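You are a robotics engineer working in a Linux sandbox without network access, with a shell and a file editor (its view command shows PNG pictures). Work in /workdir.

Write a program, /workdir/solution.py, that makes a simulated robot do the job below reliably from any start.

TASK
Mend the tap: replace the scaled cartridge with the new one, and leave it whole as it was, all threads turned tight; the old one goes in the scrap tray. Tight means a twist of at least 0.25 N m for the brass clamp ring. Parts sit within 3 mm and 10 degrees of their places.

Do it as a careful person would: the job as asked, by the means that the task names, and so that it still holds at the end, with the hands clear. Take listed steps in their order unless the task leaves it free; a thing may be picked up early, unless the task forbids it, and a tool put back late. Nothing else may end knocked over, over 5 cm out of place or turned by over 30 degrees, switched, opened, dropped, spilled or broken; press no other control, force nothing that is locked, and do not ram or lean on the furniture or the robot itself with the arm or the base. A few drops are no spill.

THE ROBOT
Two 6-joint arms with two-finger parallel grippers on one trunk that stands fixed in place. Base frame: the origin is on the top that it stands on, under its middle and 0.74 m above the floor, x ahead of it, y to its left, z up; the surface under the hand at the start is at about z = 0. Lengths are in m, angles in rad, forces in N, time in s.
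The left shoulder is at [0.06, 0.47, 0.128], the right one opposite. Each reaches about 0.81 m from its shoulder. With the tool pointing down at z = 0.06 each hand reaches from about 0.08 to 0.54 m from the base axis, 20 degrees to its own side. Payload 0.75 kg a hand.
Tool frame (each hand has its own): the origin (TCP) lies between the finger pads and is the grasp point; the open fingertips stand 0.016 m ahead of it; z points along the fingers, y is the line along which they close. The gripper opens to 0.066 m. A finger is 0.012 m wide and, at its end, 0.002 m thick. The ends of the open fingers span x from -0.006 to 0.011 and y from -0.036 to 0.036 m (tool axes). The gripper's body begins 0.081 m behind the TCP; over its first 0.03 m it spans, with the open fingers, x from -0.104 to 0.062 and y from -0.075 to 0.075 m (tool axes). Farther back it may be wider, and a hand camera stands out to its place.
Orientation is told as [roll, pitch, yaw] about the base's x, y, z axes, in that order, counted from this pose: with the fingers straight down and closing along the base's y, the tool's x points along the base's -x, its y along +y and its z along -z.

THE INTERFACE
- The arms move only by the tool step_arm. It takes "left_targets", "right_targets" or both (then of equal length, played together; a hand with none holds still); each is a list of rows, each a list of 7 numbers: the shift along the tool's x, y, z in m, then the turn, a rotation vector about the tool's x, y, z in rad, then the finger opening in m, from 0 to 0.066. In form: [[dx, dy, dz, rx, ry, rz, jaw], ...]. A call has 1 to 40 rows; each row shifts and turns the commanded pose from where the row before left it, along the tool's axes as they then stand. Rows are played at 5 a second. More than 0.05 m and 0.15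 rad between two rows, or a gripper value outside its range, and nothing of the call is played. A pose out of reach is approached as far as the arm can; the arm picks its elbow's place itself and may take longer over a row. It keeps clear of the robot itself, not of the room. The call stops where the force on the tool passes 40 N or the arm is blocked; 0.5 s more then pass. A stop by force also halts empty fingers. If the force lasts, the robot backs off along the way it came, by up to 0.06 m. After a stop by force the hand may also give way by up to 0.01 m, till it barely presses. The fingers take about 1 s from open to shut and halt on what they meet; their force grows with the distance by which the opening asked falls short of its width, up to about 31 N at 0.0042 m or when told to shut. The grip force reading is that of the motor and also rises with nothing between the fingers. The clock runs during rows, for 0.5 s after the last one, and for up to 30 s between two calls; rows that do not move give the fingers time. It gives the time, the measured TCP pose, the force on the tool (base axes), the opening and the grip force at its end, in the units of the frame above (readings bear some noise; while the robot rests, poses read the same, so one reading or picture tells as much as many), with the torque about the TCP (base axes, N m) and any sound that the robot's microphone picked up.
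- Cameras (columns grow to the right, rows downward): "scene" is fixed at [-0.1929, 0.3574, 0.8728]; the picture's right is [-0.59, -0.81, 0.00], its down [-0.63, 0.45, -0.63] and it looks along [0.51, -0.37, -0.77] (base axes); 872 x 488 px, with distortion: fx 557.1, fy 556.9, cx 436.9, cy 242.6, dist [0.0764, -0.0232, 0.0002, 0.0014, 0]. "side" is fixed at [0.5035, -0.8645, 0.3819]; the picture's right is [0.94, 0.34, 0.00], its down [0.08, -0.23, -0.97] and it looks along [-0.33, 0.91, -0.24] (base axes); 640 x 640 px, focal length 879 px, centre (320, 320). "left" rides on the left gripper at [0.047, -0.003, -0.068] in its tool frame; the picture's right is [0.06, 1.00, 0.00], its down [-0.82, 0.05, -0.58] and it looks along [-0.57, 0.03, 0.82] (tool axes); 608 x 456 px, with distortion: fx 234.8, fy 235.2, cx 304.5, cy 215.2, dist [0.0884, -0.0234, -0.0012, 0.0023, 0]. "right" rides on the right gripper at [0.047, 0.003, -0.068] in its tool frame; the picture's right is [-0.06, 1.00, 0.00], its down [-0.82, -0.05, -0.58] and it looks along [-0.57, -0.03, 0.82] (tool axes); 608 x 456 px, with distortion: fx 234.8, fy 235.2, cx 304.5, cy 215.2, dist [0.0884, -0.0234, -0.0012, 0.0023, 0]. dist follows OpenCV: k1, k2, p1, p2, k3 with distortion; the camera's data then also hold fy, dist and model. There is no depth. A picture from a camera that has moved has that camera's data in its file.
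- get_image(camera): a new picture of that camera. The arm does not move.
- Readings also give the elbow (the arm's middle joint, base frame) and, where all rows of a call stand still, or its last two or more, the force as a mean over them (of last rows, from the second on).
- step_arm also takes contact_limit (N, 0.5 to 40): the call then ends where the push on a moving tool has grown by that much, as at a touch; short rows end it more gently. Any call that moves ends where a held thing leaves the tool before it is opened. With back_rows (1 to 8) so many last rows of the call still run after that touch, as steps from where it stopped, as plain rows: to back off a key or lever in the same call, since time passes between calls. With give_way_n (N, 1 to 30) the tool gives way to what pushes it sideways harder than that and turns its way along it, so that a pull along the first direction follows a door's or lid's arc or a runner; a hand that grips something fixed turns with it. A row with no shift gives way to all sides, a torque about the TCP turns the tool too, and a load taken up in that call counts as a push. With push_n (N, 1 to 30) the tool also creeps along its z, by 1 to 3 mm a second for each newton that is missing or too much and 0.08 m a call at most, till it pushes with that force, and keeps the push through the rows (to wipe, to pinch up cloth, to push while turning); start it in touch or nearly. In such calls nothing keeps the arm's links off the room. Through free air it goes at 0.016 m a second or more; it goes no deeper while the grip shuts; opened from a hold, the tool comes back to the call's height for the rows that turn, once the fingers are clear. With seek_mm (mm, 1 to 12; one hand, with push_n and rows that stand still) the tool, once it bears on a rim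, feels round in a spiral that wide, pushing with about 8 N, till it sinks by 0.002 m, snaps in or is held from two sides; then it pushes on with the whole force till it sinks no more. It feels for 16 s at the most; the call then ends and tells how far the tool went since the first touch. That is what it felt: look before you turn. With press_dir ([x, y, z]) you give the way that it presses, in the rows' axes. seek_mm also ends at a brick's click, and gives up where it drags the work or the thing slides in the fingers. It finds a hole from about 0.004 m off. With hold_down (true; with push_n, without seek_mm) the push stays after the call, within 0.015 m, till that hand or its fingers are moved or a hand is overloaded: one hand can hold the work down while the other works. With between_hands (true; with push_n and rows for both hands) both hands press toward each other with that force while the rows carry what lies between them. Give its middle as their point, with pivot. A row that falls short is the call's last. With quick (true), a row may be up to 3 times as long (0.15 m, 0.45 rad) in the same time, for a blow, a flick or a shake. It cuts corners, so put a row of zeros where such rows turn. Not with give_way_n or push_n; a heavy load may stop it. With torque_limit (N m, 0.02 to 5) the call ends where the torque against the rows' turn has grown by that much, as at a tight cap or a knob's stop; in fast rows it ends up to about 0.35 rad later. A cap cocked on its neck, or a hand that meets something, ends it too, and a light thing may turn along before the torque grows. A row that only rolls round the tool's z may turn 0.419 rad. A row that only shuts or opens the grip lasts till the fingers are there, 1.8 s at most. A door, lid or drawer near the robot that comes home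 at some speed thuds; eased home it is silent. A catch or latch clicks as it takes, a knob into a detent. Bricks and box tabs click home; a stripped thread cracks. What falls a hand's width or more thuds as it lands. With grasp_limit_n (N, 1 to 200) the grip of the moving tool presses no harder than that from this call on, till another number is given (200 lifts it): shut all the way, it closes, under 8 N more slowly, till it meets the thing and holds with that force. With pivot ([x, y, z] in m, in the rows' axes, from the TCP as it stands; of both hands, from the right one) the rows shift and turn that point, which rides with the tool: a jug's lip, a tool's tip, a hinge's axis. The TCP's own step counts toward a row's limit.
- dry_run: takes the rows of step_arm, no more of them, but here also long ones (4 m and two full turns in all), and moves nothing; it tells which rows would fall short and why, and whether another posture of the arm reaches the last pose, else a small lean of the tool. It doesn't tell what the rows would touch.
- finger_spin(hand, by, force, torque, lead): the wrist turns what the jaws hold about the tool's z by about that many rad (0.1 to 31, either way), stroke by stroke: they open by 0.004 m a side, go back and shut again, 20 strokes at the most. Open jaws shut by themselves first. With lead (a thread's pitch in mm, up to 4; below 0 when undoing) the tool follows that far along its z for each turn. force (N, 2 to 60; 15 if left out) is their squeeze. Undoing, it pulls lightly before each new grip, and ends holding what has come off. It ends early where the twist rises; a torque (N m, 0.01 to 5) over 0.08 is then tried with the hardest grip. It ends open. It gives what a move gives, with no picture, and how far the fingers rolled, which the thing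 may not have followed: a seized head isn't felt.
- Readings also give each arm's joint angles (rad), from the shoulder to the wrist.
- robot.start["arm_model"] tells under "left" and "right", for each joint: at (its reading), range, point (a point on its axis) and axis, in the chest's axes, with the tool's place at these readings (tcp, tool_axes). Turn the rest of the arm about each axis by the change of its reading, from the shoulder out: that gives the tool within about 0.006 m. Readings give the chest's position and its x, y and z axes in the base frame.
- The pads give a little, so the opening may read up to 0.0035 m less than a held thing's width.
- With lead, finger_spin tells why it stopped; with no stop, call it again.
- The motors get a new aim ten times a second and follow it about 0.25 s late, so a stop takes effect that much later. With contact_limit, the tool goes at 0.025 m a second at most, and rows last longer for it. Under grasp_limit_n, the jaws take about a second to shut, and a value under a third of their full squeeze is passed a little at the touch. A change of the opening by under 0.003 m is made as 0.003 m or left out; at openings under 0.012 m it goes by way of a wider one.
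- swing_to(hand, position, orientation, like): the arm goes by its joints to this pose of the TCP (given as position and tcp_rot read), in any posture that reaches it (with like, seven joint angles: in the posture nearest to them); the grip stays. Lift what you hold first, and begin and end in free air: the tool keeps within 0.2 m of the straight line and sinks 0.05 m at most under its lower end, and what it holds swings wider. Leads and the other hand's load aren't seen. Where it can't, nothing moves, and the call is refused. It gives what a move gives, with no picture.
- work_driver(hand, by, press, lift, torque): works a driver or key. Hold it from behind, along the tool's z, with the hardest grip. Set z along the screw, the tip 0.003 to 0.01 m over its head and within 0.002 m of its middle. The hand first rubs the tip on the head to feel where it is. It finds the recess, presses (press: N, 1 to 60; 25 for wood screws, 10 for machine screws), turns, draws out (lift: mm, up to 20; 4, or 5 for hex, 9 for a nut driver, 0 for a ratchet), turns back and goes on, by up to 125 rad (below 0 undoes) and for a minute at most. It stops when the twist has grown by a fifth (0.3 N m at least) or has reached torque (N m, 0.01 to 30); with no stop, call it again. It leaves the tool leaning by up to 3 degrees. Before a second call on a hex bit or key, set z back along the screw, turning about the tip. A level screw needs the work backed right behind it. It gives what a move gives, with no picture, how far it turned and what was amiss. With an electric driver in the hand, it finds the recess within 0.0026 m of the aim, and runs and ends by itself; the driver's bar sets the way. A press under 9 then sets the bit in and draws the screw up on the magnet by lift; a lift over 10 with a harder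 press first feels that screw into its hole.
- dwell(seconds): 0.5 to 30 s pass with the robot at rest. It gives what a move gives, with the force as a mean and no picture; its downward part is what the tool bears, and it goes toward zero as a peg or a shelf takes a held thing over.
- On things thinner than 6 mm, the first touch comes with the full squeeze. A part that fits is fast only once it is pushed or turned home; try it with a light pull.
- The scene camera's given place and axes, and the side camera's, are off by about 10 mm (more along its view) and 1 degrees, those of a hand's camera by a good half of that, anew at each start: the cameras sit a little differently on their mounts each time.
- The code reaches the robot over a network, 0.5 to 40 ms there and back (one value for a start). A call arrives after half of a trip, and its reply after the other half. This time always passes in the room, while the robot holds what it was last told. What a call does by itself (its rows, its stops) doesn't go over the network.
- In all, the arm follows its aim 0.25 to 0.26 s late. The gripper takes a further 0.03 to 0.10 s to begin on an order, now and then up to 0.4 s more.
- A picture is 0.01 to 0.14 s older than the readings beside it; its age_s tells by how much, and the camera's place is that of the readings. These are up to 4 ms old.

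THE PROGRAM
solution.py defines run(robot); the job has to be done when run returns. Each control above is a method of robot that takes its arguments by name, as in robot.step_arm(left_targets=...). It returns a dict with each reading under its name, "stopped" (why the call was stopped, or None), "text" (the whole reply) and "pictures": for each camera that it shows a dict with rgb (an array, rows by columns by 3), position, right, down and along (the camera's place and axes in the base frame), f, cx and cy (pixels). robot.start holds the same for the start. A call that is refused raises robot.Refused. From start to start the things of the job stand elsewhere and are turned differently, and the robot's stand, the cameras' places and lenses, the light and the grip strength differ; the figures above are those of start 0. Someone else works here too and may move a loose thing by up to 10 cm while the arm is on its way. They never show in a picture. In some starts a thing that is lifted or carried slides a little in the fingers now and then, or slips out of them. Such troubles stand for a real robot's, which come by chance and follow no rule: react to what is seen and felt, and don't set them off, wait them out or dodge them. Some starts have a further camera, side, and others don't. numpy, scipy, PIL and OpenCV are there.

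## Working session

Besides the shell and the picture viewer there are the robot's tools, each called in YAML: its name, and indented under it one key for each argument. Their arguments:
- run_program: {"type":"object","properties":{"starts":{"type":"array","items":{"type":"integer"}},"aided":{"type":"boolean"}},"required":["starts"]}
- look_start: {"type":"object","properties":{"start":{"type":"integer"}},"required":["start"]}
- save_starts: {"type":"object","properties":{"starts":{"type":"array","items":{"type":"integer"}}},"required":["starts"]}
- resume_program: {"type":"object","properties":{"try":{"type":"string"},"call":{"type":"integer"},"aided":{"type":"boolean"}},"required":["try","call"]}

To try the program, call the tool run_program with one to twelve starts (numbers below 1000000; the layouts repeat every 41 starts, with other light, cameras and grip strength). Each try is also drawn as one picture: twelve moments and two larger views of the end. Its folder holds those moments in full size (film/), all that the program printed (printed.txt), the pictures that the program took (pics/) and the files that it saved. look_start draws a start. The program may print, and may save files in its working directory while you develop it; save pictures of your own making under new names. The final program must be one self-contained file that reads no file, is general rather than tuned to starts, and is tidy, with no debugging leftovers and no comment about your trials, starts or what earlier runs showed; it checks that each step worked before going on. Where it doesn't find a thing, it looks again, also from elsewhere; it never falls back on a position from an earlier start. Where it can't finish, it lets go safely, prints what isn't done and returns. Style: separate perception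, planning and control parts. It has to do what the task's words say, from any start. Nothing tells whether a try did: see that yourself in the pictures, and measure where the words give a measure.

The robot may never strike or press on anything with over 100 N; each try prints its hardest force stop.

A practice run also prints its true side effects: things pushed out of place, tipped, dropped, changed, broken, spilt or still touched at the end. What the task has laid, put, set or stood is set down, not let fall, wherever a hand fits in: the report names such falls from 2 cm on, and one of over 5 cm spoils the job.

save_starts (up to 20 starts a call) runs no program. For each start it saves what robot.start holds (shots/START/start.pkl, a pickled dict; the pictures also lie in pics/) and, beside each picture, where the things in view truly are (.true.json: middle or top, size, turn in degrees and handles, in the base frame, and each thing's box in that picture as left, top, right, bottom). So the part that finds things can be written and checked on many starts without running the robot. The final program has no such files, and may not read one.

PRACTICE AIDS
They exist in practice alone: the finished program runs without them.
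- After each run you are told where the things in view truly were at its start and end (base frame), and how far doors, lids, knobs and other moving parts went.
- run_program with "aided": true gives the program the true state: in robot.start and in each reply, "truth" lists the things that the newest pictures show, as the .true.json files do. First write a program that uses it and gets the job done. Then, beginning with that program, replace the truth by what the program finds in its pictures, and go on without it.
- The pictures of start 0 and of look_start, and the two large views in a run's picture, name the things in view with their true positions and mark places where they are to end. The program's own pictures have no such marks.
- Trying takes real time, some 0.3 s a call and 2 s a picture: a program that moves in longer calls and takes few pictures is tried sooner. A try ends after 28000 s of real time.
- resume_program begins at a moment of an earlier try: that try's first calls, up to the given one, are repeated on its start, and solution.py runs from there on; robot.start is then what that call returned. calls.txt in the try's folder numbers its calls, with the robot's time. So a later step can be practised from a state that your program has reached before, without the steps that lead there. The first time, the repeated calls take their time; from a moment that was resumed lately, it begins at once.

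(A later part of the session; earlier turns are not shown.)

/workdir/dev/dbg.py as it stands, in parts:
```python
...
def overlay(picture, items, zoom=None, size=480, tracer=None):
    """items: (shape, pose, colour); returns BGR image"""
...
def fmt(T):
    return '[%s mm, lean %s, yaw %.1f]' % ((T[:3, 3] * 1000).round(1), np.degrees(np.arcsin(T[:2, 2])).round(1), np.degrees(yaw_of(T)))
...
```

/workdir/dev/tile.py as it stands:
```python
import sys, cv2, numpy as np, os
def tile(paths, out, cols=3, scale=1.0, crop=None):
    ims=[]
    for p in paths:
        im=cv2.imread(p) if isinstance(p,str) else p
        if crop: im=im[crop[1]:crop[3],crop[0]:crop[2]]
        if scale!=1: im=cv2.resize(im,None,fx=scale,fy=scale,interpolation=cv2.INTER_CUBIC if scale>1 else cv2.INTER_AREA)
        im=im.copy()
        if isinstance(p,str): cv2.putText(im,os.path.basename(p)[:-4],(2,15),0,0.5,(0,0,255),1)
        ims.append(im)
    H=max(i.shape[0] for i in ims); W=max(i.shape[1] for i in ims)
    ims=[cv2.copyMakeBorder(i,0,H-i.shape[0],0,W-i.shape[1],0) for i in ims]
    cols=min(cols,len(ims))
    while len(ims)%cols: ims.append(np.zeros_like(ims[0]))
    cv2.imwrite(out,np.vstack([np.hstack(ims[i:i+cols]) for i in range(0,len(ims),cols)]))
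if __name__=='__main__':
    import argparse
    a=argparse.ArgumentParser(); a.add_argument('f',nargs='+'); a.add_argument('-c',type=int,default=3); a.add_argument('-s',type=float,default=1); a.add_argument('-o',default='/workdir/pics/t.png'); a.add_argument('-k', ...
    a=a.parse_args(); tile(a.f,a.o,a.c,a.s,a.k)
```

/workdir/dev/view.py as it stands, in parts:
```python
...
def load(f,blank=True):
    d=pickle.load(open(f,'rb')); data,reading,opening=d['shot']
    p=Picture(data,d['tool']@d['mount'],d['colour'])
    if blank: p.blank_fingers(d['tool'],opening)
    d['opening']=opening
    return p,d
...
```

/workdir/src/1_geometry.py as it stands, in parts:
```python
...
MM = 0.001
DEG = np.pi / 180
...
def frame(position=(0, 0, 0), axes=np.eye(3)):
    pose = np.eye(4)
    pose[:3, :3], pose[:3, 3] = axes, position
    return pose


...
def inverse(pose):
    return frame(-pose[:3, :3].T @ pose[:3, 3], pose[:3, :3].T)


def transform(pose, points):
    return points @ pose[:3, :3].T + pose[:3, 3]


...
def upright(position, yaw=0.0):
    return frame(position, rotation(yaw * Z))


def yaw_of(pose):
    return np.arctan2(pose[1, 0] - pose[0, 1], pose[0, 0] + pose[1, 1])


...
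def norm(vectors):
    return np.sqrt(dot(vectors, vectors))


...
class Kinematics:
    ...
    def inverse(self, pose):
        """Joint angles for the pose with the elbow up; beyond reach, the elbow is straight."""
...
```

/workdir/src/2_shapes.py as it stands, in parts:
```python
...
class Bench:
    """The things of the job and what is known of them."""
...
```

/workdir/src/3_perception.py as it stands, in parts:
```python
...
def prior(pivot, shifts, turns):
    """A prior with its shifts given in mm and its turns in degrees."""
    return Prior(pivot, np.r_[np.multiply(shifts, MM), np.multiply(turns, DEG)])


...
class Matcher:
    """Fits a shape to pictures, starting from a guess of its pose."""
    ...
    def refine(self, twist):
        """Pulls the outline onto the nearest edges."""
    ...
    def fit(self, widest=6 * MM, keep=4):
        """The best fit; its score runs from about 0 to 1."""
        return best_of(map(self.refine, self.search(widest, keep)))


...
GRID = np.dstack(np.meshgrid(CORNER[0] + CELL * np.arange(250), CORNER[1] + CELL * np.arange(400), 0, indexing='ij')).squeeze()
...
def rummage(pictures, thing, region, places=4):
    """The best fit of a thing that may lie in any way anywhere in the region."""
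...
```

```bash
cd /workdir && cat dev/devlib.py dev/dbg.py dev/view.py dev/mk.py dev/f5.py dev/lay.py dev/calls.py
```

```text
import pickle, time, os
class Spy:
    """records calls; can replay an earlier log for the first n calls"""
    def __init__(s, robot, replay=None, n=0):
        s.robot = robot; s.Refused = robot.Refused; s.log = []; s.truth = {}; s.replay = []
        s.start = robot.start
        if replay:
            old = pickle.load(open(replay + '/log.pkl', 'rb')); s.start = old[0][2]; s.replay = old[1:n + 1]
        s.last = {}; s.keep('start', {}, s.start)
    def keep(s, name, args, r):
        s.log.append((name, args, r))
        if isinstance(r, dict):
            s.last.update(r)
            for t in r.get('truth') or []: s.truth[t['name']] = t
    def __getattr__(s, name):
        def call(**args):
            if s.replay:
                n, a, r = s.replay.pop(0); assert n == name, (n, name, len(s.log))
            else:
                try: r = getattr(s.robot, name)(**args)
                except s.Refused as e: r = str(e)
            s.keep(name, args, r)
            if isinstance(r, str): say('REFUSED', name, r); raise s.Refused(r)
            if r.get('stopped') or 'out of reach' in r.get('text', '') and name != 'dry_run': say('STOP', name, r.get('stopped'), [l for l in r['text'].split('\n') if 'reach' in l])
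            return r
        return call
    def save(s): pickle.dump(s.log, open('log.pkl', 'wb'))
SPY = [None]
def say(*a):
    with open('dev.txt', 'a') as f: print('#%d' % (len(SPY[0].log) - 1), *a, file=f)
def snap(name, im): cv2.imwrite('%03d_%s.png' % (len(SPY[0].log) - 1, name), im)
def true_tap(spy):
    t = spy.truth['spare basin tap']; a = np.radians(t['yaw'])
    return upright(np.r_[t['centre'][:2], 0] + rotation(a * Z) @ (0, 0.02, 0), a)
def tr(name):
    t = SPY[0].truth.get(name)
    return t and '%s %s yaw %s tilt %s z %s' % (name, t.get('centre'), t.get('yaw'), t.get('tilt'), t.get('foot_top_z'))
def run(robot):
    spy = SPY[0] = Spy(robot, *RESUME)
    try: experiment(spy)
    except Exception:
        import traceback; say(traceback.format_exc()); print(traceback.format_exc()[-600:])
    finally: spy.save()
RESUME = ()
def quick_calib(spy, arm):
    tap = true_tap(spy); dots = transform(tap, DOTS_ON_TAP); shots = []
    for k, pose in enumerate(views_of_dots(arm.kinematics, dots)):
        if k == 0: arm.move(leaned_into_reach(arm.kinematics, raised(pose, 0.06)))
        arm.move(pose); shots.append(arm.shoot())
    arm.table_colour = find_table_colour([s.data for s in shots]); nominal = arm.mount
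    arm.mount, score = find_mount([s.data for s in shots], nominal, arm.table_colour); S = []; sc = []
    for shot in shots:
        p = arm.picture(shot); f = sight_tap(p); sc.append(round(float(f.score), 2))
        if f.score > 0.5: S.append(sighting(shot.reading, p, f))
    arm.offsets, arm.mount, tap, n = calibrate(arm.kinematics, arm.mount, S, tap)
    say(arm.side, 'mount', round(score, 2), sc, 'offsets', np.degrees(arm.offsets).round(2), 'tap err', tws(inverse(true_tap(spy)) @ tap), n)
    return tap
def keep_pic(arm, name, **extra):
    shot = arm.shoot(); n = len(SPY[0].log) - 1
    pickle.dump(dict(shot=tuple(shot), tool=arm.pose, mount=arm.mount, colour=arm.table_colour, truth=dict(SPY[0].truth), **extra), open('%03d_%s.pkl' % (n, name), 'wb'))
    return shot
np.set_printoptions(precision=4, suppress=True, linewidth=200)
def overlay(picture, items, zoom=None, size=480, tracer=None):
    """items: (shape, pose, colour); returns BGR image"""
    im = np.clip(picture.colours * 190, 0, 255).astype(np.uint8)[..., ::-1].copy()
    im[picture.free == 0] = im[picture.free == 0] * 0.8 + np.array([25, 0, 0])
    allp = []
    for shape, pose, col in items:
        tr = finger_outline if isinstance(shape, float) else outline_of
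        o = tr(shape, transform(inverse(pose), picture.eye)); allp.append((picture.project(transform(pose, o.points)), col))
    x0 = y0 = 0; k = 1
    if zoom:
        P = allp[-1][0]; P = P[(P[:, 0] > 0) & (P[:, 0] < 608) & (P[:, 1] > 0) & (P[:, 1] < 456)] if zoom is True else np.array(zoom)
        if len(P) == 0: P = np.array([[0, 0], [607, 455]])
        c = (P.min(0) + P.max(0)) / 2; r = max(np.ptp(P, axis=0).max() / 2 + 14, 30); k = size / (2 * r); x0, y0 = c - r
        im = cv2.warpAffine(im, np.array([[k, 0, -k * x0], [0, k, -k * y0]]), (size, size), flags=cv2.INTER_CUBIC)
    for P, col in allp:
        for u in (P - [x0, y0]) * k:
            if np.abs(u).max() < 5000: cv2.circle(im, tuple(np.int32(np.round(u * 8))), 9, col, -1, cv2.LINE_AA, 3)
    return im
def fmt(T):
    return '[%s mm, lean %s, yaw %.1f]' % ((T[:3, 3] * 1000).round(1), np.degrees(np.arcsin(T[:2, 2])).round(1), np.degrees(yaw_of(T)))
def tws(T):
    v = twist_of(T); return '%s mm %s deg' % ((v[:3] * 1000).round(1), np.degrees(v[3:]).round(2))
def locate(pictures, shape, guess, belief, widest=6 * MM, keep=4): return Matcher(pictures, shape, guess, belief).fit(widest, keep)
import glob,pickle,time,sys
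sys.path.insert(0,'/workdir/dev')
for f in sorted(glob.glob('/workdir/src/[1234]_*.py'))+['/workdir/dev/dbg.py']: exec(compile(open(f).read(),f,'exec'))
from tile import tile
def load(f,blank=True):
    d=pickle.load(open(f,'rb')); data,reading,opening=d['shot']
    p=Picture(data,d['tool']@d['mount'],d['colour'])
    if blank: p.blank_fingers(d['tool'],opening)
    d['opening']=opening
    return p,d
def survey_pics(run,key='survey',offsets=None):
    D=pickle.load(open(f'/workdir/runs/{run}/survey.pkl','rb')); out={}
    for side,d in D.items():
        K=d['K']=Kinematics(*d['kin']); P=[]
        for data,reading,opening in d[key]:
            tool=K.forward(reading+d['offsets']+(offsets[side] if offsets else 0)); p=Picture(data,tool@d['mount'],d['colour']); p.blank_fingers(tool,opening); P.append(p)
        out[side]=P
    return D,out
#!/usr/bin/env python
"""mk.py [extra files]: solution.py = src/1..5 + given files (default src/6_task.py)"""
import sys,glob
extra=sys.argv[1:] or ['/workdir/src/6_task.py']
s=''.join(open(f).read() for f in sorted(glob.glob('/workdir/src/[1-5]_*.py'))+extra)
compile(s,'solution.py','exec'); open('/workdir/solution.py','w').write(s); print(len(s.split('\n')),'lines')

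def vantage(arm):
    sign = np.sign(arm.kinematics.shoulder[1])
    for (x, y), rolls in (((0.26, 0.42), (0, 110, -110)), ((0.25, 0.17), (-110, 0, 110))):
        for roll in rolls:
            yield leaned_into_reach(arm.kinematics, hand_pose(arm.kinematics, np.array([x, sign * y, 0.32]), roll=sign * roll * DEG))
def rest(arm):
    arm.move(next(vantage(arm)), 0.2)
def experiment(spy):
    arms = L, R = Arm(spy, 'left'), Arm(spy, 'right'); D = {}
    rest(L); rest(R); shots = {}; fits = []
    for arm in arms:
        S = shots[arm.side] = []
        for pose in vantage(arm):
            arm.move(pose, 0.2); S.append(arm.shoot())
        rest(arm)
        arm.table_colour = find_table_colour([s.data for s in S]); nominal = arm.mount
        arm.mount, score = find_mount([s.data for s in S], nominal, arm.table_colour)
        F = [sight_tap(arm.picture(s)) for s in S]; fits += F
        say(arm.side, 'mount', tws(inverse(nominal) @ arm.mount), round(score, 2), 'survey', [round(float(f.score), 2) for f in F])
    fit = best_of(fits); dots = transform(fit.pose, DOTS_ON_TAP); tap0 = upright(dots * [1, 1, 0], yaw_of(fit.pose))
    say('rough', tws(inverse(true_tap(spy)) @ tap0))
    for arm in (R, L):
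        S = []; sc = []; cal = []
        for k, pose in enumerate(views_of_dots(arm.kinematics, dots)):
            if k == 0: arm.move(leaned_into_reach(arm.kinematics, raised(pose, 0.05)), 0.2)
            arm.move(pose); shot = arm.shoot(); cal.append(shot); p = arm.picture(shot); f = sight_tap(p); sc.append(round(float(f.score), 2))
            if f.score > 0.5: S.append(sighting(shot.reading, p, f))
        arm.offsets, arm.mount, tap, n = calibrate(arm.kinematics, arm.mount, S, tap0)
        say(sc, 'offsets', np.degrees(arm.offsets).round(2), 'tap err', tws(inverse(true_tap(spy)) @ tap), n)
        arm.move(leaned_into_reach(arm.kinematics, raised(arm.pose, 0.06)))
        D[arm.side] = dict(survey=[tuple(s) for s in shots[arm.side]], cal=[tuple(s) for s in cal], offsets=arm.offsets, mount=arm.mount, colour=arm.table_colour, tap=tap, kin=(spy.start['arm_model'][arm.side], frame_of_axes(spy.start['chest position'], spy.start['chest axes'])), truth=dict(spy.truth))
        name = 'scrap' if arm is R else 'new cartridge'; t = spy.truth[name]; c = np.array(t.get('centre') or t['top']); say(tr(name))
        arm.move(leaned_into_reach(arm.kinematics, hand_pose(arm.kinematics, np.r_[c[:2], 0.28])))
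        for roll, h in ((0, 0.16), (90, 0.12), (-100, 0.11)):
            try:
                arm.move(leaned_into_reach(arm.kinematics, hand_pose(arm.kinematics, np.r_[c[:2], h], roll=roll * DEG))); keep_pic(arm, 'close'); say(tr(name))
            except Trouble as e: say(e)
        arm.move(leaned_into_reach(arm.kinematics, raised(arm.pose, 0.2))); rest(arm)
    pickle.dump(D, open('survey.pkl', 'wb')); spy.log = spy.log[:1]
import json,glob,numpy as np,cv2,pickle
def truth(s):
    T={}
    for f in glob.glob(f'/workdir/shots/{s}/pics/*.true.json'):
        d=json.load(open(f))
        for t in (d if isinstance(d,list) else d.get('things',d)): T[t['name']]=t
    return T
if __name__=='__main__':
    ims=[]; names={}
    for s in range(41):
        T=truth(s); im=np.full((270,380,3),255,np.uint8)
        P=lambda x,y:(int(190-y*270),int(240-x*270))
        for n,t in T.items():
            names[n]=names.get(n,0)+1
            c=t.get('centre') or t.get('top')
            if 'corners' in t: pts=[P(*q[:2]) for q in t['corners']]
            else:
                a=np.radians(t['yaw']); sx,sy=t['size'][:2]; R=np.array([[np.cos(a),-np.sin(a)],[np.sin(a),np.cos(a)]])
                pts=[P(*(np.array(c[:2])+R@[i*sx/2,j*sy/2])) for i,j in((-1,-1),(1,-1),(1,1),(-1,1))]
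            col={'scrap':(0,0,255),'new cartridge':(255,0,0),'tap leaflet':(0,160,0),'cartridge board':(0,160,220)}.get(n,(0,0,0) if 'chrome' in n or 'tap' in n else (200,0,200))
            cv2.polylines(im,[np.int32(pts)],True,col,1)
        for y in(-.47,0,.47): cv2.circle(im,P(0.06 if y else 0,y),8,(128,128,128),-1)
        st=pickle.load(open(f'/workdir/shots/{s}/start.pkl','rb'))
        for k in('left','right'): cv2.drawMarker(im,P(*st[k+'_position'][:2]),(128,128,128),0,8)
        cv2.putText(im,str(s),(2,15),0,.5,(0,0,0)); cv2.rectangle(im,(0,0),(379,269),(200,200,200)); ims.append(cv2.resize(im,None,fx=.8,fy=.8,interpolation=cv2.INTER_AREA))
    from tile import tile; tile(ims,'/workdir/pics/t.png',6); print(names)
import pickle,sys
d,side=sys.argv[1],sys.argv[2]
L=pickle.load(open(f'/workdir/runs/{d}/log.pkl','rb'))
for rg in sys.argv[3:]:
  a0,b0=map(int,rg.split('-'))
  for i in range(a0,min(b0+1,len(L))):
    n,a,r=L[i]
    if isinstance(r,str): print(i,n,r[:100]); continue
    if n in('get_image','dry_run'):
        print(i,n,[(t['name'][:12],t.get('centre'),t.get('tilt'),t.get('yaw')) for t in r.get('truth',[]) if t['name'].split()[-1] in ('ring','lever','dome','cartridge')][:int(__import__('os').environ.get('NT',4))]); continue
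    print(i,n[:4],len(a.get(side+'_targets',[])),'t',r['time'],r[side+'_position'],'w',r[side+'_width'],'g',r[side+'_finger_force'],'F',r[side+'_ft_force'],'Mz',r[side+'_moment'][2],r.get('heard',''),(r.get('stopped') or '')[:70])
```

```bash
cd /workdir && cat dev/f2.py dev/f3.py dev/f4.py dev/c11.py dev/c9.py dev/c2.py dev/c3.py
```

```text
def experiment(spy):
    side = 'left' if true_tap(spy)[1, 3] > 0 else 'right'; sg = 1 if side == 'left' else -1
    A, B = Arm(spy, side), Arm(spy, 'left' if sg < 0 else 'right'); K = A.kinematics
    B.move(hand_pose(B.kinematics, np.array([0.27, -sg * 0.45, 0.32])))
    tap = quick_calib(spy, A); T = [tap]
    def at(z, yaw=0, x=0):
        return T[0] @ upright(z * Z, yaw * DEG) @ HAND_DOWN @ frame((-x, 0, 0))
    def best_yaw(opts): return min(opts, key=lambda y: abs(K.inverse(at(0.15, y))[5]))
    def st(tag, ref):
        d = A.pose @ inverse(ref); p = T[0][:3, :3].T @ (A.pose[:3, 3] - ref[:3, 3])
        say('  %-12s' % tag, (p * 1000).round(1), np.degrees(T[0][:3, :3].T @ rotation_vector(d[:3, :3])).round(1), 'w', A.opening, 'Fz', spy.last[side + '_ft_force'][2])
    def retap():
        new = true_tap(spy); d = new @ inverse(TT[0]); 
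        if norm(twist_of(inverse(TT[0]) @ new)[:2]) > 0.0016 or abs(yaw_of(d)) > 0.02:
            say('TAP MOVED', tws(inverse(TT[0]) @ new)); T[0] = T[0] @ inverse(TT[0]) @ new; TT[0] = new
    TT = [true_tap(spy)]
    def pull(name, G, clear):
        for F in (0, 3, 6, 9, 12, 16, 20, 25):
            A.press(raised(G, A.pose[2, 3] - G[2, 3] + 0.002), F * Z); st('pull %d' % F, G)
            if A.pose[2, 3] - G[2, 3] > 0.006: break
        keep_pic(A, 'pulled', tap=T[0]); say('   ', tr(name), '|', tr('spare basin tap'))
        A.press(raised(G, clear)); A.settle(raised(G, clear)); keep_pic(A, 'lifted', tap=T[0]); say('   ', tr(name), '|', tr('spare basin tap')); retap()
    def insert(name, G, depth, off=(0, 0, 0), tilt=(0, 0, 0)):
        G2 = frame(T[0][:3, :3] @ np.multiply(off, MM)) @ turn(T[0][:3, :3] @ np.multiply(tilt, DEG), G[:3, 3] - 0.03 * Z) @ G
        A.settle(raised(G2, depth + 0.004)); st('over %s%s' % (off, tilt), G)
        A.press(raised(G2, depth - 0.004)); st('in', G)
        F = 0
        for k in range(10):
            h = A.pose[2, 3] - G[2, 3]
            A.press(raised(G2, max(h - 0.005, -0.002)), -F * Z); st('in F%d' % F, G)
            if h - (A.pose[2, 3] - G[2, 3]) < 0.0012:
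                F += 6
                if F > 18 or (h < 0.001 and F > 6): break
        A.relax(); keep_pic(A, 'inserted', tap=T[0]); say('   ', tr(name))
    def take(name, G):
        say(name); A.settle(raised(G, 0.05)); keep_pic(A, 'above', tap=T[0]); A.settle(G); st('at', G); keep_pic(A, 'at', tap=T[0]); A.relax(); A.grip(0); st('gripped', G); keep_pic(A, 'gripped', tap=T[0])
    def park(G, xy, drop):
        A.move(leaned_into_reach(K, raised(G, 0.23 - G[2, 3]))); P = hand_pose(K, np.array([xy[0], sg * xy[1], G[2, 3] - drop]))
        A.move(raised(P, 0.21 - P[2, 3])); A.move(raised(P, 0.02)); A.press(raised(P, -0.002)); A.relax(); keep_pic(A, 'down'); A.grip(OPEN); A.move(raised(P, 0.05)); keep_pic(A, 'parked'); A.move(raised(P, 0.21 - P[2, 3]))
    y = best_yaw((90, -90)); G = at(0.158, y, 0.002); take('chrome lever', G); G = A.pose; pull('chrome lever', G, 0.03)
    for off in ((0, 0, 0), (1.5, 0, 0)):
        insert('chrome lever', G, 0.014, off); pull('chrome lever', G, 0.03)
    park(G, (0.10, 0.20), 0.138)
    y = best_yaw((0, 90, 180, -90)); G = at(0.122, y, 0.002); take('chrome dome', G); G = A.pose; pull('chrome dome', G, 0.065)
    for off in ((0, 0, 0), (2, 0, 0)):
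        insert('chrome dome', G, 0.028, off); pull('chrome dome', G, 0.065)
    park(G, (0.30, 0.52), 0.098)
    c = T[0][:3, 3] + 0.122 * Z
    G = hand_pose(K, c, roll=-162 * DEG); take('brass clamp ring', G)
    def lag(): return np.degrees(K.inverse(A.command) - A.reading)[5].round(2)
    for k in range(6): A.roll(2 * DEG); say('  undo', lag(), spy.last[side + '_moment'][2])
    A.roll(312 * DEG, 0.0013); st('stroke', A.pose); keep_pic(A, 'ring'); say('   ', tr('brass clamp ring'), '|', tr('spare basin tap'))
    for k in range(3):
        A.grip(0.060); A.roll(-324 * DEG); A.settle(hand_pose(K, c + 0.0013 * (k + 1) * Z, roll=-162 * DEG)); A.relax(); A.grip(0)
        A.roll(324 * DEG, 0.0013); st('stroke', hand_pose(K, c, roll=162 * DEG)); keep_pic(A, 'ring'); say('   ', tr('brass clamp ring'), '|', tr('spare basin tap'))
    G = A.pose; pull('brass clamp ring', G, 0.06)
    # thread it on again
    A.settle(raised(G, 0.008)); A.press(raised(G, -0.002)); A.press(raised(G, A.pose[2, 3] - G[2, 3] - 0.001), -4 * Z); st('on', G); done = False
    for k in range(5):
        for j in range(4):
            A.roll(-81 * DEG, -0.00034, step=0.1, torque_limit=0.25); say('  do up', k, j, 'z %.1f' % ((A.pose[2, 3] - 0.122) * 1000), lag(), spy.last[side + '_moment'][2], np.degrees(A.reading[5]).round(1))
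            if spy.last['stopped']: done = True; break
        keep_pic(A, 'ring'); say('   ', tr('brass clamp ring'), '|', tr('spare basin tap'))
        if done: break
        A.relax(); A.grip(0.060); A.roll(324 * DEG); A.settle(hand_pose(K, c + 0.0013 * (3 - k) * Z, roll=162 * DEG)); A.relax(); A.grip(0); A.press(raised(A.pose, -0.001), -3 * Z)
    for k in range(8): A.roll(-1.5 * DEG); say('  tighten', lag(), spy.last[side + '_moment'][2], np.degrees(A.reading[5]).round(1))
    keep_pic(A, 'ring'); say('   ', tr('brass clamp ring'), '|', tr('spare basin tap')); A.relax(); A.grip(OPEN)

def experiment(spy):
    side = 'left' if true_tap(spy)[1, 3] > 0 else 'right'; sg = 1 if side == 'left' else -1
    A, B = Arm(spy, side), Arm(spy, 'left' if sg < 0 else 'right'); K = A.kinematics
    B.move(hand_pose(B.kinematics, np.array([0.27, -sg * 0.45, 0.32])))
    tap = quick_calib(spy, A); T = [tap]
    def at(z, yaw=0, x=0):
        return T[0] @ upright(z * Z, yaw * DEG) @ HAND_DOWN @ frame((-x, 0, 0))
    def best_yaw(opts): return min(opts, key=lambda y: abs(K.inverse(at(0.15, y))[5]))
    def st(tag, ref):
        d = A.pose @ inverse(ref); p = T[0][:3, :3].T @ (A.pose[:3, 3] - ref[:3, 3])
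        say('  %-12s' % tag, (p * 1000).round(1), np.degrees(T[0][:3, :3].T @ rotation_vector(d[:3, :3])).round(1), 'w', A.opening, 'Fz', spy.last[side + '_ft_force'][2])
    def retap():
        new = true_tap(spy); d = new @ inverse(TT[0]); 
        if norm(twist_of(inverse(TT[0]) @ new)[:2]) > 0.0016 or abs(yaw_of(d)) > 0.02:
            say('TAP MOVED', tws(inverse(TT[0]) @ new)); T[0] = T[0] @ inverse(TT[0]) @ new; TT[0] = new
    TT = [true_tap(spy)]
    def pull(name, G, clear):
        for F in (0, 3, 6, 9, 12, 16, 20, 25):
            A.press(raised(G, A.pose[2, 3] - G[2, 3] + 0.002), F * Z); st('pull %d' % F, G)
            if A.pose[2, 3] - G[2, 3] > 0.006: break
        keep_pic(A, 'pulled', tap=T[0]); say('   ', tr(name), '|', tr('spare basin tap'))
        A.press(raised(G, clear)); A.settle(raised(G, clear)); keep_pic(A, 'lifted', tap=T[0]); say('   ', tr(name), '|', tr('spare basin tap')); retap()
    def insert(name, G, depth, off=(0, 0, 0), tilt=(0, 0, 0)):
        G2 = frame(T[0][:3, :3] @ np.multiply(off, MM)) @ turn(T[0][:3, :3] @ np.multiply(tilt, DEG), G[:3, 3] - 0.03 * Z) @ G
        A.settle(raised(G2, depth + 0.004)); st('over %s%s' % (off, tilt), G)
        A.press(raised(G2, depth - 0.004)); st('in', G)
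        F = 0
        for k in range(10):
            h = A.pose[2, 3] - G[2, 3]
            A.press(raised(G2, max(h - 0.005, -0.002)), -F * Z); st('in F%d' % F, G)
            if h - (A.pose[2, 3] - G[2, 3]) < 0.0012:
                F += 6
                if F > 18 or (h < 0.001 and F > 6): break
        A.relax(); keep_pic(A, 'inserted', tap=T[0]); say('   ', tr(name))
    def take(name, G):
        say(name); A.settle(raised(G, 0.05)); keep_pic(A, 'above', tap=T[0]); A.settle(G); st('at', G); keep_pic(A, 'at', tap=T[0]); A.relax(); A.grip(0); st('gripped', G); keep_pic(A, 'gripped', tap=T[0])
    def park(G, xy, drop):
        A.move(leaned_into_reach(K, raised(G, 0.23 - G[2, 3]))); P = hand_pose(K, np.array([xy[0], sg * xy[1], G[2, 3] - drop]))
        A.move(raised(P, 0.21 - P[2, 3])); A.move(raised(P, 0.02)); A.press(raised(P, -0.002)); A.relax(); keep_pic(A, 'down'); A.grip(OPEN); A.move(raised(P, 0.05)); keep_pic(A, 'parked'); A.move(raised(P, 0.21 - P[2, 3]))
    y = best_yaw((90, -90)); G = at(0.158, y, 0.002); take('chrome lever', G); G = A.pose; pull('chrome lever', G, 0.03)
    park(G, (0.10, 0.20), 0.138)
    y = best_yaw((0, 90, 180, -90)); G = at(0.122, y, 0.002); take('chrome dome', G); G = A.pose; pull('chrome dome', G, 0.065)
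    park(G, (0.30, 0.52), 0.098)
    c = T[0][:3, 3] + 0.122 * Z
    G = hand_pose(K, c, roll=-162 * DEG); take('brass clamp ring', G)
    A.roll(324 * DEG, 0.0013)
    for k in range(3):
        A.grip(0.060); A.roll(-324 * DEG); A.settle(hand_pose(K, c + 0.0013 * (k + 1) * Z, roll=-162 * DEG)); A.relax(); A.grip(0)
        A.roll(324 * DEG, 0.0013)
    G = A.pose; pull('brass clamp ring', G, 0.06); park(G, (0.22, 0.55), 0.105)
    y = best_yaw((0, 180)); G = at(0.129, y, 0.002); A.move(leaned_into_reach(K, raised(G, 0.09))); take('scaled cartridge', G); G = A.pose; pull('scaled cartridge', G, 0.04)
    def insert2(off, tilt):
        G2 = frame(T[0][:3, :3] @ np.multiply(off, MM)) @ turn(T[0][:3, :3] @ np.multiply(tilt, DEG), G[:3, 3] - 0.045 * Z) @ G
        A.settle(raised(G2, 0.029)); st('over %s%s' % (off, tilt), G)
        F = 0
        for k in range(20):
            h = A.pose[2, 3] - G[2, 3]
            A.press(raised(G2, max(h - 0.003, -0.002)), -F * Z); st('in F%d' % F, G)
            if h - (A.pose[2, 3] - G[2, 3]) < 0.0008:
                F += 4
                if F > (8 if h > 0.003 else 24) or (h < 0.0005 and F > 4): break
        A.relax(); keep_pic(A, 'inserted', tap=T[0]); say('   ', tr('scaled cartridge'))
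        return h < 0.003
    for off, tilt in (((0, 0, 0), (0, 0, 0)), ((0, 1, 0), (0, 0, 0)), ((0, 0, 0), (1.5, 0, 0)), ((0, 0, 0), (0, 0, 5)), ((0, 0, 0), (0, 1.5, 0)), ((1, 0, 0), (0, 0, 0)), ((0, -2, 0), (0, 0, 0)), ((0, 0, 0), (0, 0, -10)), ((-2, 0, 0), (0, 0, 0))):
        if insert2(off, tilt):
            A.grip(0.05); A.settle(at(0.129, y, 0.002)); A.relax(); A.grip(0); G = A.pose
        pull('scaled cartridge', G, 0.04)
    A.move(raised(G, 0.07)); keep_pic(A, 'neck', tap=T[0])
    for yy in (60, 120): A.move(at(0.2, y + yy * (1 if K.inverse(at(0.2, y + 120))[5]**2 < K.inverse(at(0.2, y - 120))[5]**2 else -1))); keep_pic(A, 'neck', tap=T[0])

def experiment(spy):
    A, B = Arm(spy, 'left'), Arm(spy, 'right'); K = A.kinematics; side = 'left'
    B.move(hand_pose(B.kinematics, np.array([0.27, -0.45, 0.32])))
    tap = quick_calib(spy, A); fix = tap @ inverse(true_tap(spy))
    def at(z, yaw=0, x=0):
        return tap @ upright(z * Z, yaw * DEG) @ HAND_DOWN @ frame((-x, 0, 0))
    def best_yaw(opts): return min(opts, key=lambda y: abs(K.inverse(at(0.15, y))[5]))
    def rel(name):
        t = spy.truth[name]; return transform(inverse(A.pose), transform(fix, np.array(t['centre']))), t['tilt']
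    def carry(name, G, P, high):
        A.settle(raised(G, 0.04), tries=1); A.shoot(); A.settle(G, tries=2); A.relax(); A.grip(0); A.shoot(); r0, t0 = rel(name); out = []
        if A.opening < 0.02: say(name, 'missed'); return False
        try:
            for k, W in enumerate([raised(G, 0.02), raised(G, 0.06), leaned_into_reach(K, raised(G, high - G[2, 3])), leaned_into_reach(K, raised(P, high - P[2, 3])), raised(P, 0.02)]):
                t = spy.last['time']; p0 = A.pose[:3, 3]
                if k == 0: A.press(W)
                else: A.move(W, 0.04 if k < 2 else 0.15)
                r, tl = rel(name); out.append('%s/%d' % (((r - r0) * 1000).round(0).astype(int), tl))
                if A.opening < 0.02: raise Trouble()
        except Trouble:
            pz = A.pose[:3, 3]; A.grip(OPEN); A.move(leaned_into_reach(K, raised(A.pose, 0.24 - A.pose[2, 3]))); keep_pic(A, 'slip'); spy.get_image(camera='scene')
            say(name, 'SLIP phase', k, 'from grip', ((pz - G[:3, 3]) * 1000).round(0), out, tr(name)); return False
        A.press(raised(P, -0.001)); A.relax(); A.grip(OPEN); A.move(raised(P, 0.04)); say(name, *out); return True
    def cycles(name, G, spots, z, high):
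        for k, xy in enumerate(spots):
            P = hand_pose(K, np.array([*xy, z])); P = turn(0.3 * Z, P[:3, 3]) @ P
            ok = carry(name, G, P, high if k == 0 else 0.12); G = P
            if not ok: break
        A.move(leaned_into_reach(K, raised(A.pose, 0.24 - A.pose[2, 3]))); return ok or k > 0
    if cycles('chrome lever', at(0.158, best_yaw((90, -90)), 0.002), [(0.25, 0.62), (0.27, 0.52), (0.22, 0.64)], 0.020, 0.22):
        cycles('chrome dome', at(0.122, best_yaw((0, 90, 180, -90)), 0.002), [(0.30, 0.50), (0.22, 0.53), (0.30, 0.50)], 0.024, 0.22)
    spy.get_image(camera='scene'); t = spy.truth['new cartridge']
    if t['tilt'] == 0:
        c = transform(fix, np.array(t['centre'])) + 0.011 * Z; G = hand_pose(K, c); A.move(raised(G, 0.2))
        cycles('new cartridge', G, [(0.12, 0.24), (0.13, 0.30), (0.12, 0.24)], 0.045, 0.15)
exec(open('/workdir/dev/view.py').read())
ims=[]
for s in sys.argv[1:]:
    run=f'018_start{s}'; D,P=survey_pics(run); sides=['left','right']; B=Bench()
    a,T,m=align([D[k]['K'] for k in sides],[D[k]['tap'] for k in sides])
    off={k:np.r_[x,0,0,0,0,0] for k,x in zip(sides,a)}; pics=[]
    for key in('survey','cal'):
        D,P=survey_pics(run,key,off); pics+=P['left']+P['right']
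    B.tap.pose=T[0]; tr=D['left']['truth']; out='%s align %.1f'%(s,m)
    for p in pics: p.blank_shape(WHOLE_TAP[1:],T[0])
    region=(GRID[...,0]>.03)&(GRID[...,0]<.52)&(abs(GRID[...,1])<.58)
    for th,name in((B.tray,'scrap tray'),(B.board,'cartridge board'),(B.new,'new cartridge')):
        t0=time.time(); f=rummage(pics,th,region); th.pose=f.pose; t=tr[name]; pl=likely_places(pics,th,region,4)
        out+=' | %s %.2f err %s lean %d/%s rank %d %.1fs'%(name[-5:],f.score,((transform(f.pose,(th.skin.min(0)+th.skin.max(0))/2)-t['centre'])*1000).round(),np.degrees(lean_of(f.pose)),t['tilt'],np.argmin(norm((pl-t['centre'])[:,:2])),time.time()-t0)
    print(out,flush=True); c=clear_table(pics,[B.tap,B.tray,B.board,B.new]); ims.append(cv2.cvtColor(np.uint8(255-np.clip(1.7*depth_in(~c)/.27,0,1)*200-50*~c)[::-1,::-1],cv2.COLOR_GRAY2BGR))
tile(ims,'/workdir/pics/t%s.png'%sys.argv[1],3)
exec(open('/workdir/dev/view.py').read())
def files(run,name): return sorted(glob.glob(f'/workdir/runs/{run}/*_{name}.pkl'))
num=lambda f:int(f.split('/')[-1][:3])
print(len(hand_skin(OPEN)), Kinematics(*pickle.load(open('/workdir/runs/018_start3/survey.pkl','rb'))['left']['kin']).wrist_in_tool)
CART=cartridge(ANY); seats=[.138,.098,.101,.084]; shapes=[LEVER,DOME,RING,CART]; tops=[.012,.02,.012,.03]
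def mounted(k):
    S=[PLATE,*TAP_BODY]
    if k>=3: S+=NECK
    if k==0: S+=placed(LEVER,frame(.138*Z))+placed(DOME[:2],frame(.098*Z))
    if k==1: S+=placed(DOME[:3],frame(.098*Z))+placed(CART[2:3],frame(.084*Z))
    if k==2: S+=placed(RING[:2],frame(.101*Z))+placed(CART[1:3],frame(.084*Z))
    if k==3: S+=placed(CART,frame(.084*Z))
    return S
def tapfit(p,T,k):
    h=[.16,.13,.125,.12,.11][k]
    return locate([p],mounted(k),T,prior(raised(T,h),(2.5,2.5,1),(.4,.4,1.5)),4*MM,3)
def brief(T): v=twist_of(T); return '%5.1f %5.1f %5.1f |%5.1f %5.1f %5.1f'%(*(v[:3]*1000),*np.degrees(v[3:]))
for r in sys.argv[1:]:
    print(r)
    for k,ab in enumerate(files(r,'above')):
        nxt=lambda name:[f for f in files(r,name) if num(f)>num(ab)][:1]
        if not nxt('lifted'): continue
        H=frame((seats[k]+tops[k])*Z)
        for name,f in (('above',ab),('at',nxt('at')[0])):
            p,d=load(f); T=d['tap']; t0=time.time(); fit=tapfit(p,T,k); print(' ',k,name[:2],'%.2f'%fit.score,brief(inverse(T@H)@fit.pose@H),'%.1fs'%(time.time()-t0))
        p,dg=load(nxt('gripped')[0]); seat=raised(T,seats[k]); G=inverse(dg['tool'])@seat
        for name,f in (('grip',nxt('gripped')[0]),('lift',nxt('lifted')[0])):
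            p,d=load(f); P=d['tool']@G; piv=d['tool']@frame(PINCH)
            fit=locate([p],shapes[k],P,prior(piv,(2,1,2),(1,3,3)),3*MM,3); 
            if name=='grip': ref=fit.pose; print(' ',k,name,'%.2f'%fit.score,brief(inverse(P)@fit.pose))
            else:
                p.blank_shape(shapes[k],fit.pose); tf=tapfit(p,T,k+1); Hs=frame(seats[k]*Z)
                print(' ',k,name,'%.2f'%fit.score,brief(inverse(P)@fit.pose),'  tap %.2f %d'%(tf.score,tf.count),brief(inverse(seat)@tf.pose@Hs))
exec(open('/workdir/dev/view.py').read())
import sys
ims=[]
for f in sys.argv[2:]:
    p,d=load(f,False); im=np.ascontiguousarray(d['shot'][0]['rgb'][...,::-1]); cv2.putText(im,f.split('/',1)[1][-32:-4],(2,15),0,0.5,(0,0,255),1); ims.append(im)
tile(ims,'/workdir/pics/t.png',int(sys.argv[1]))
exec(open('/workdir/dev/view.py').read())
import sys
ims=[]
for f in sys.argv[6:]:
    p,d=load(f,False); x,y,r,k=map(int,sys.argv[2:6]); im=d['shot'][0]['rgb'][...,::-1][max(y-r,0):y+r,x-r:x+r]; im=cv2.resize(im,None,fx=k,fy=k,interpolation=cv2.INTER_CUBIC); cv2.putText(im,f.split('/',1)[1][-32:-4],(2,15),0,0.5,(0,0,255),1); ims.append(im)
tile(ims,'/workdir/pics/t.png',int(sys.argv[1]))
```

View /workdir/start0/pics/000_scene.png

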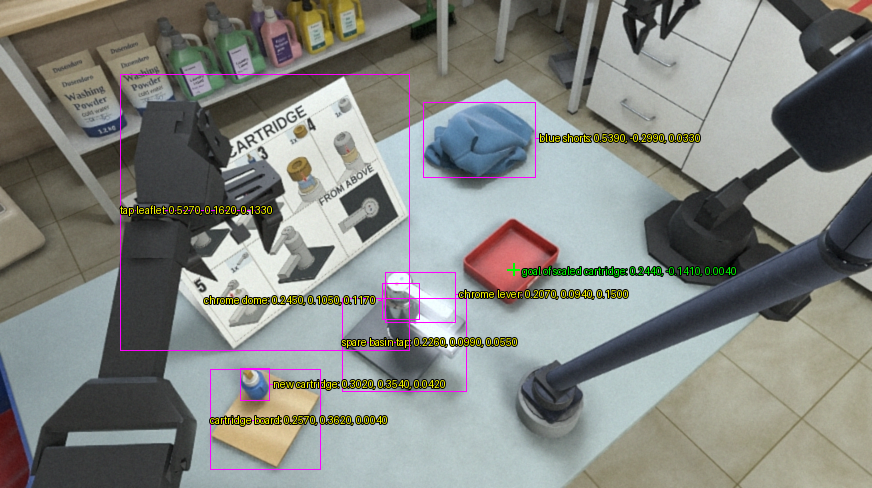

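```bash
cd /workdir && cat > dev/d1.py <<'EOF'
exec(open('/workdir/dev/view.py').read())
ims=[]
def study(pictures, part, guess):
    centre = frame(transform(guess, part.middle))
    pose = Matcher(pictures, part.shape, guess, prior(centre, (4, 4, 3), (5, 5, 6))).fit(5*MM, 3).pose
    def spun(pose, angle, pictures, turns):
        pose = pose @ upright((0,0,0), angle)
        return Matcher(pictures, part.shape, pose, prior(pose @ frame(part.middle), (1, 1, 1), (1, 1, turns))).refine(np.zeros(6))
    singles = [Matcher([p], part.shape[:2], pose, prior(pose @ frame(part.middle), (1.5, 1.5, 1), (1, 1, 0.1))).fit(2*MM, 2).pose for p in pictures]
    angles = np.arange(0, 360, 15) * DEG
    F = [[spun(s, a, [p], 6) for s, p in zip(singles, pictures)] for a in angles]
    S = np.array([[f.score for f in row] for row in F]); k = np.argmax(S.sum(1))
    yaws = [yaw_of(inverse(pose) @ f.pose) for f in F[k]]
    others = [j for j in range(24) if min((j-k)%24,(k-j)%24) > 2]
    return pose, F[k], S.mean(1)[k], S.mean(1)[others].max(), np.degrees(yaws)
for s in sys.argv[1:]:
    run=f'018_start{s}'; fs=sorted(glob.glob(f'/workdir/runs/{run}/*_close.pkl')); L=[load(f) for f in fs]
    L=[(p,d) for p,d in L if d['tool'][1,3]>0.1]; P=[p for p,d in L]; t=L[-1][1]['truth']['new cartridge']; B=Bench()
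    region=norm((GRID-t['centre'])[...,:2])<0.05
    t0=time.time(); f=rummage(P,B.new,region,1); t1=time.time()
    pose,F,a,b,yaws=study(P,B.new,f.pose)
    print(s,'rummage %.2f'%f.score,fmt(pose),'best %.3f next %.3f'%(a,b),(yaws+np.degrees(yaw_of(pose))).round(1),'true',t['yaw'],t['tilt'],'%.1f %.1f s'%(t1-t0,time.time()-t1),flush=True)
    ims+=[overlay(p,[(B.new.shape,f.pose,(0,0,255))],True,250) for p,f in zip(P,F)]
tile(ims,'/workdir/pics/t.png',6)
EOF
python dev/d1.py 3 5 6 8 11 12 15 20 26 32 33 37
```

```text
3 rummage 0.47 [[191.  337.1  17.2] mm, lean [-85.1  -4.9], yaw -75.9] best 0.597 next 0.579 [-253.1  103.2  104. ] true 96.0 90 3.5 1.0 s
5 rummage 0.42 [[175.9 202.5  18. ] mm, lean [-58.6 -31.4], yaw -43.2] best 0.559 next 0.559 [-121.  -112.5 -121.2] true -58.0 90 3.2 1.0 s
6 rummage 0.56 [[231.3 450.8   0.4] mm, lean [-0.1  0.1], yaw -93.4] best 0.575 next 0.563 [-93.7 -93.3 -93.6] true -93.0 0 3.3 1.0 s
8 rummage 0.49 [[348.4 221.9   7.8] mm, lean [0.2 0.3], yaw -116.1] best 0.560 next 0.546 [-116.5 -112.1 -112.9] true -112.0 0 3.5 1.0 s
11 rummage 0.49 [[125.4 161.1  -0.5] mm, lean [0.1 0.2], yaw -156.7] best 0.535 next 0.530 [-69.8 -66.4 -63.3] true -62.0 0 3.2 1.0 s
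12 rummage 0.47 [[193.2 331.   16.7] mm, lean [-81.1   8.8], yaw -109.8] best 0.534 next 0.516 [-289.4   69.9 -287.9] true 81.0 90 3.1 0.9 s
15 rummage 0.44 [[342.8 183.5   5.2] mm, lean [ -4.5 -12.1], yaw -165.8] best 0.504 next 0.499 [12.2 13.8 13. ] true 13.0 14 3.0 1.0 s
20 rummage 0.53 [[105.9 330.8   0. ] mm, lean [0.1 0.1], yaw -110.4] best 0.556 next 0.535 [-111.5 -107.8 -111. ] true -109.0 0 3.3 1.0 s
26 rummage 0.49 [[195.8 309.3   4. ] mm, lean [-14.3  -4.8], yaw -177.2] best 0.549 next 0.543 [-177.2 -177.3 -174.2] true -178.0 15 3.2 1.1 s
32 rummage 0.42 [[348.6 212.8   0.8] mm, lean [ 0.  -0.4], yaw -47.5] best 0.488 next 0.488 [-48.2 -47.1 -49.2] true -48.0 0 3.4 1.0 s
33 rummage 0.54 [[340.5 255.   -1.2] mm, lean [ 0.  -0.3], yaw -121.0] best 0.558 next 0.542 [-119.3 -121.  -121.8] true -122.0 0 3.5 1.0 s
37 rummage 0.57 [[211.8 412.3  -0.5] mm, lean [-0.   0.4], yaw 8.1] best 0.603 next 0.560 [8.3 8.8 7.2] true 8.0 0 3.5 1.0 s
```

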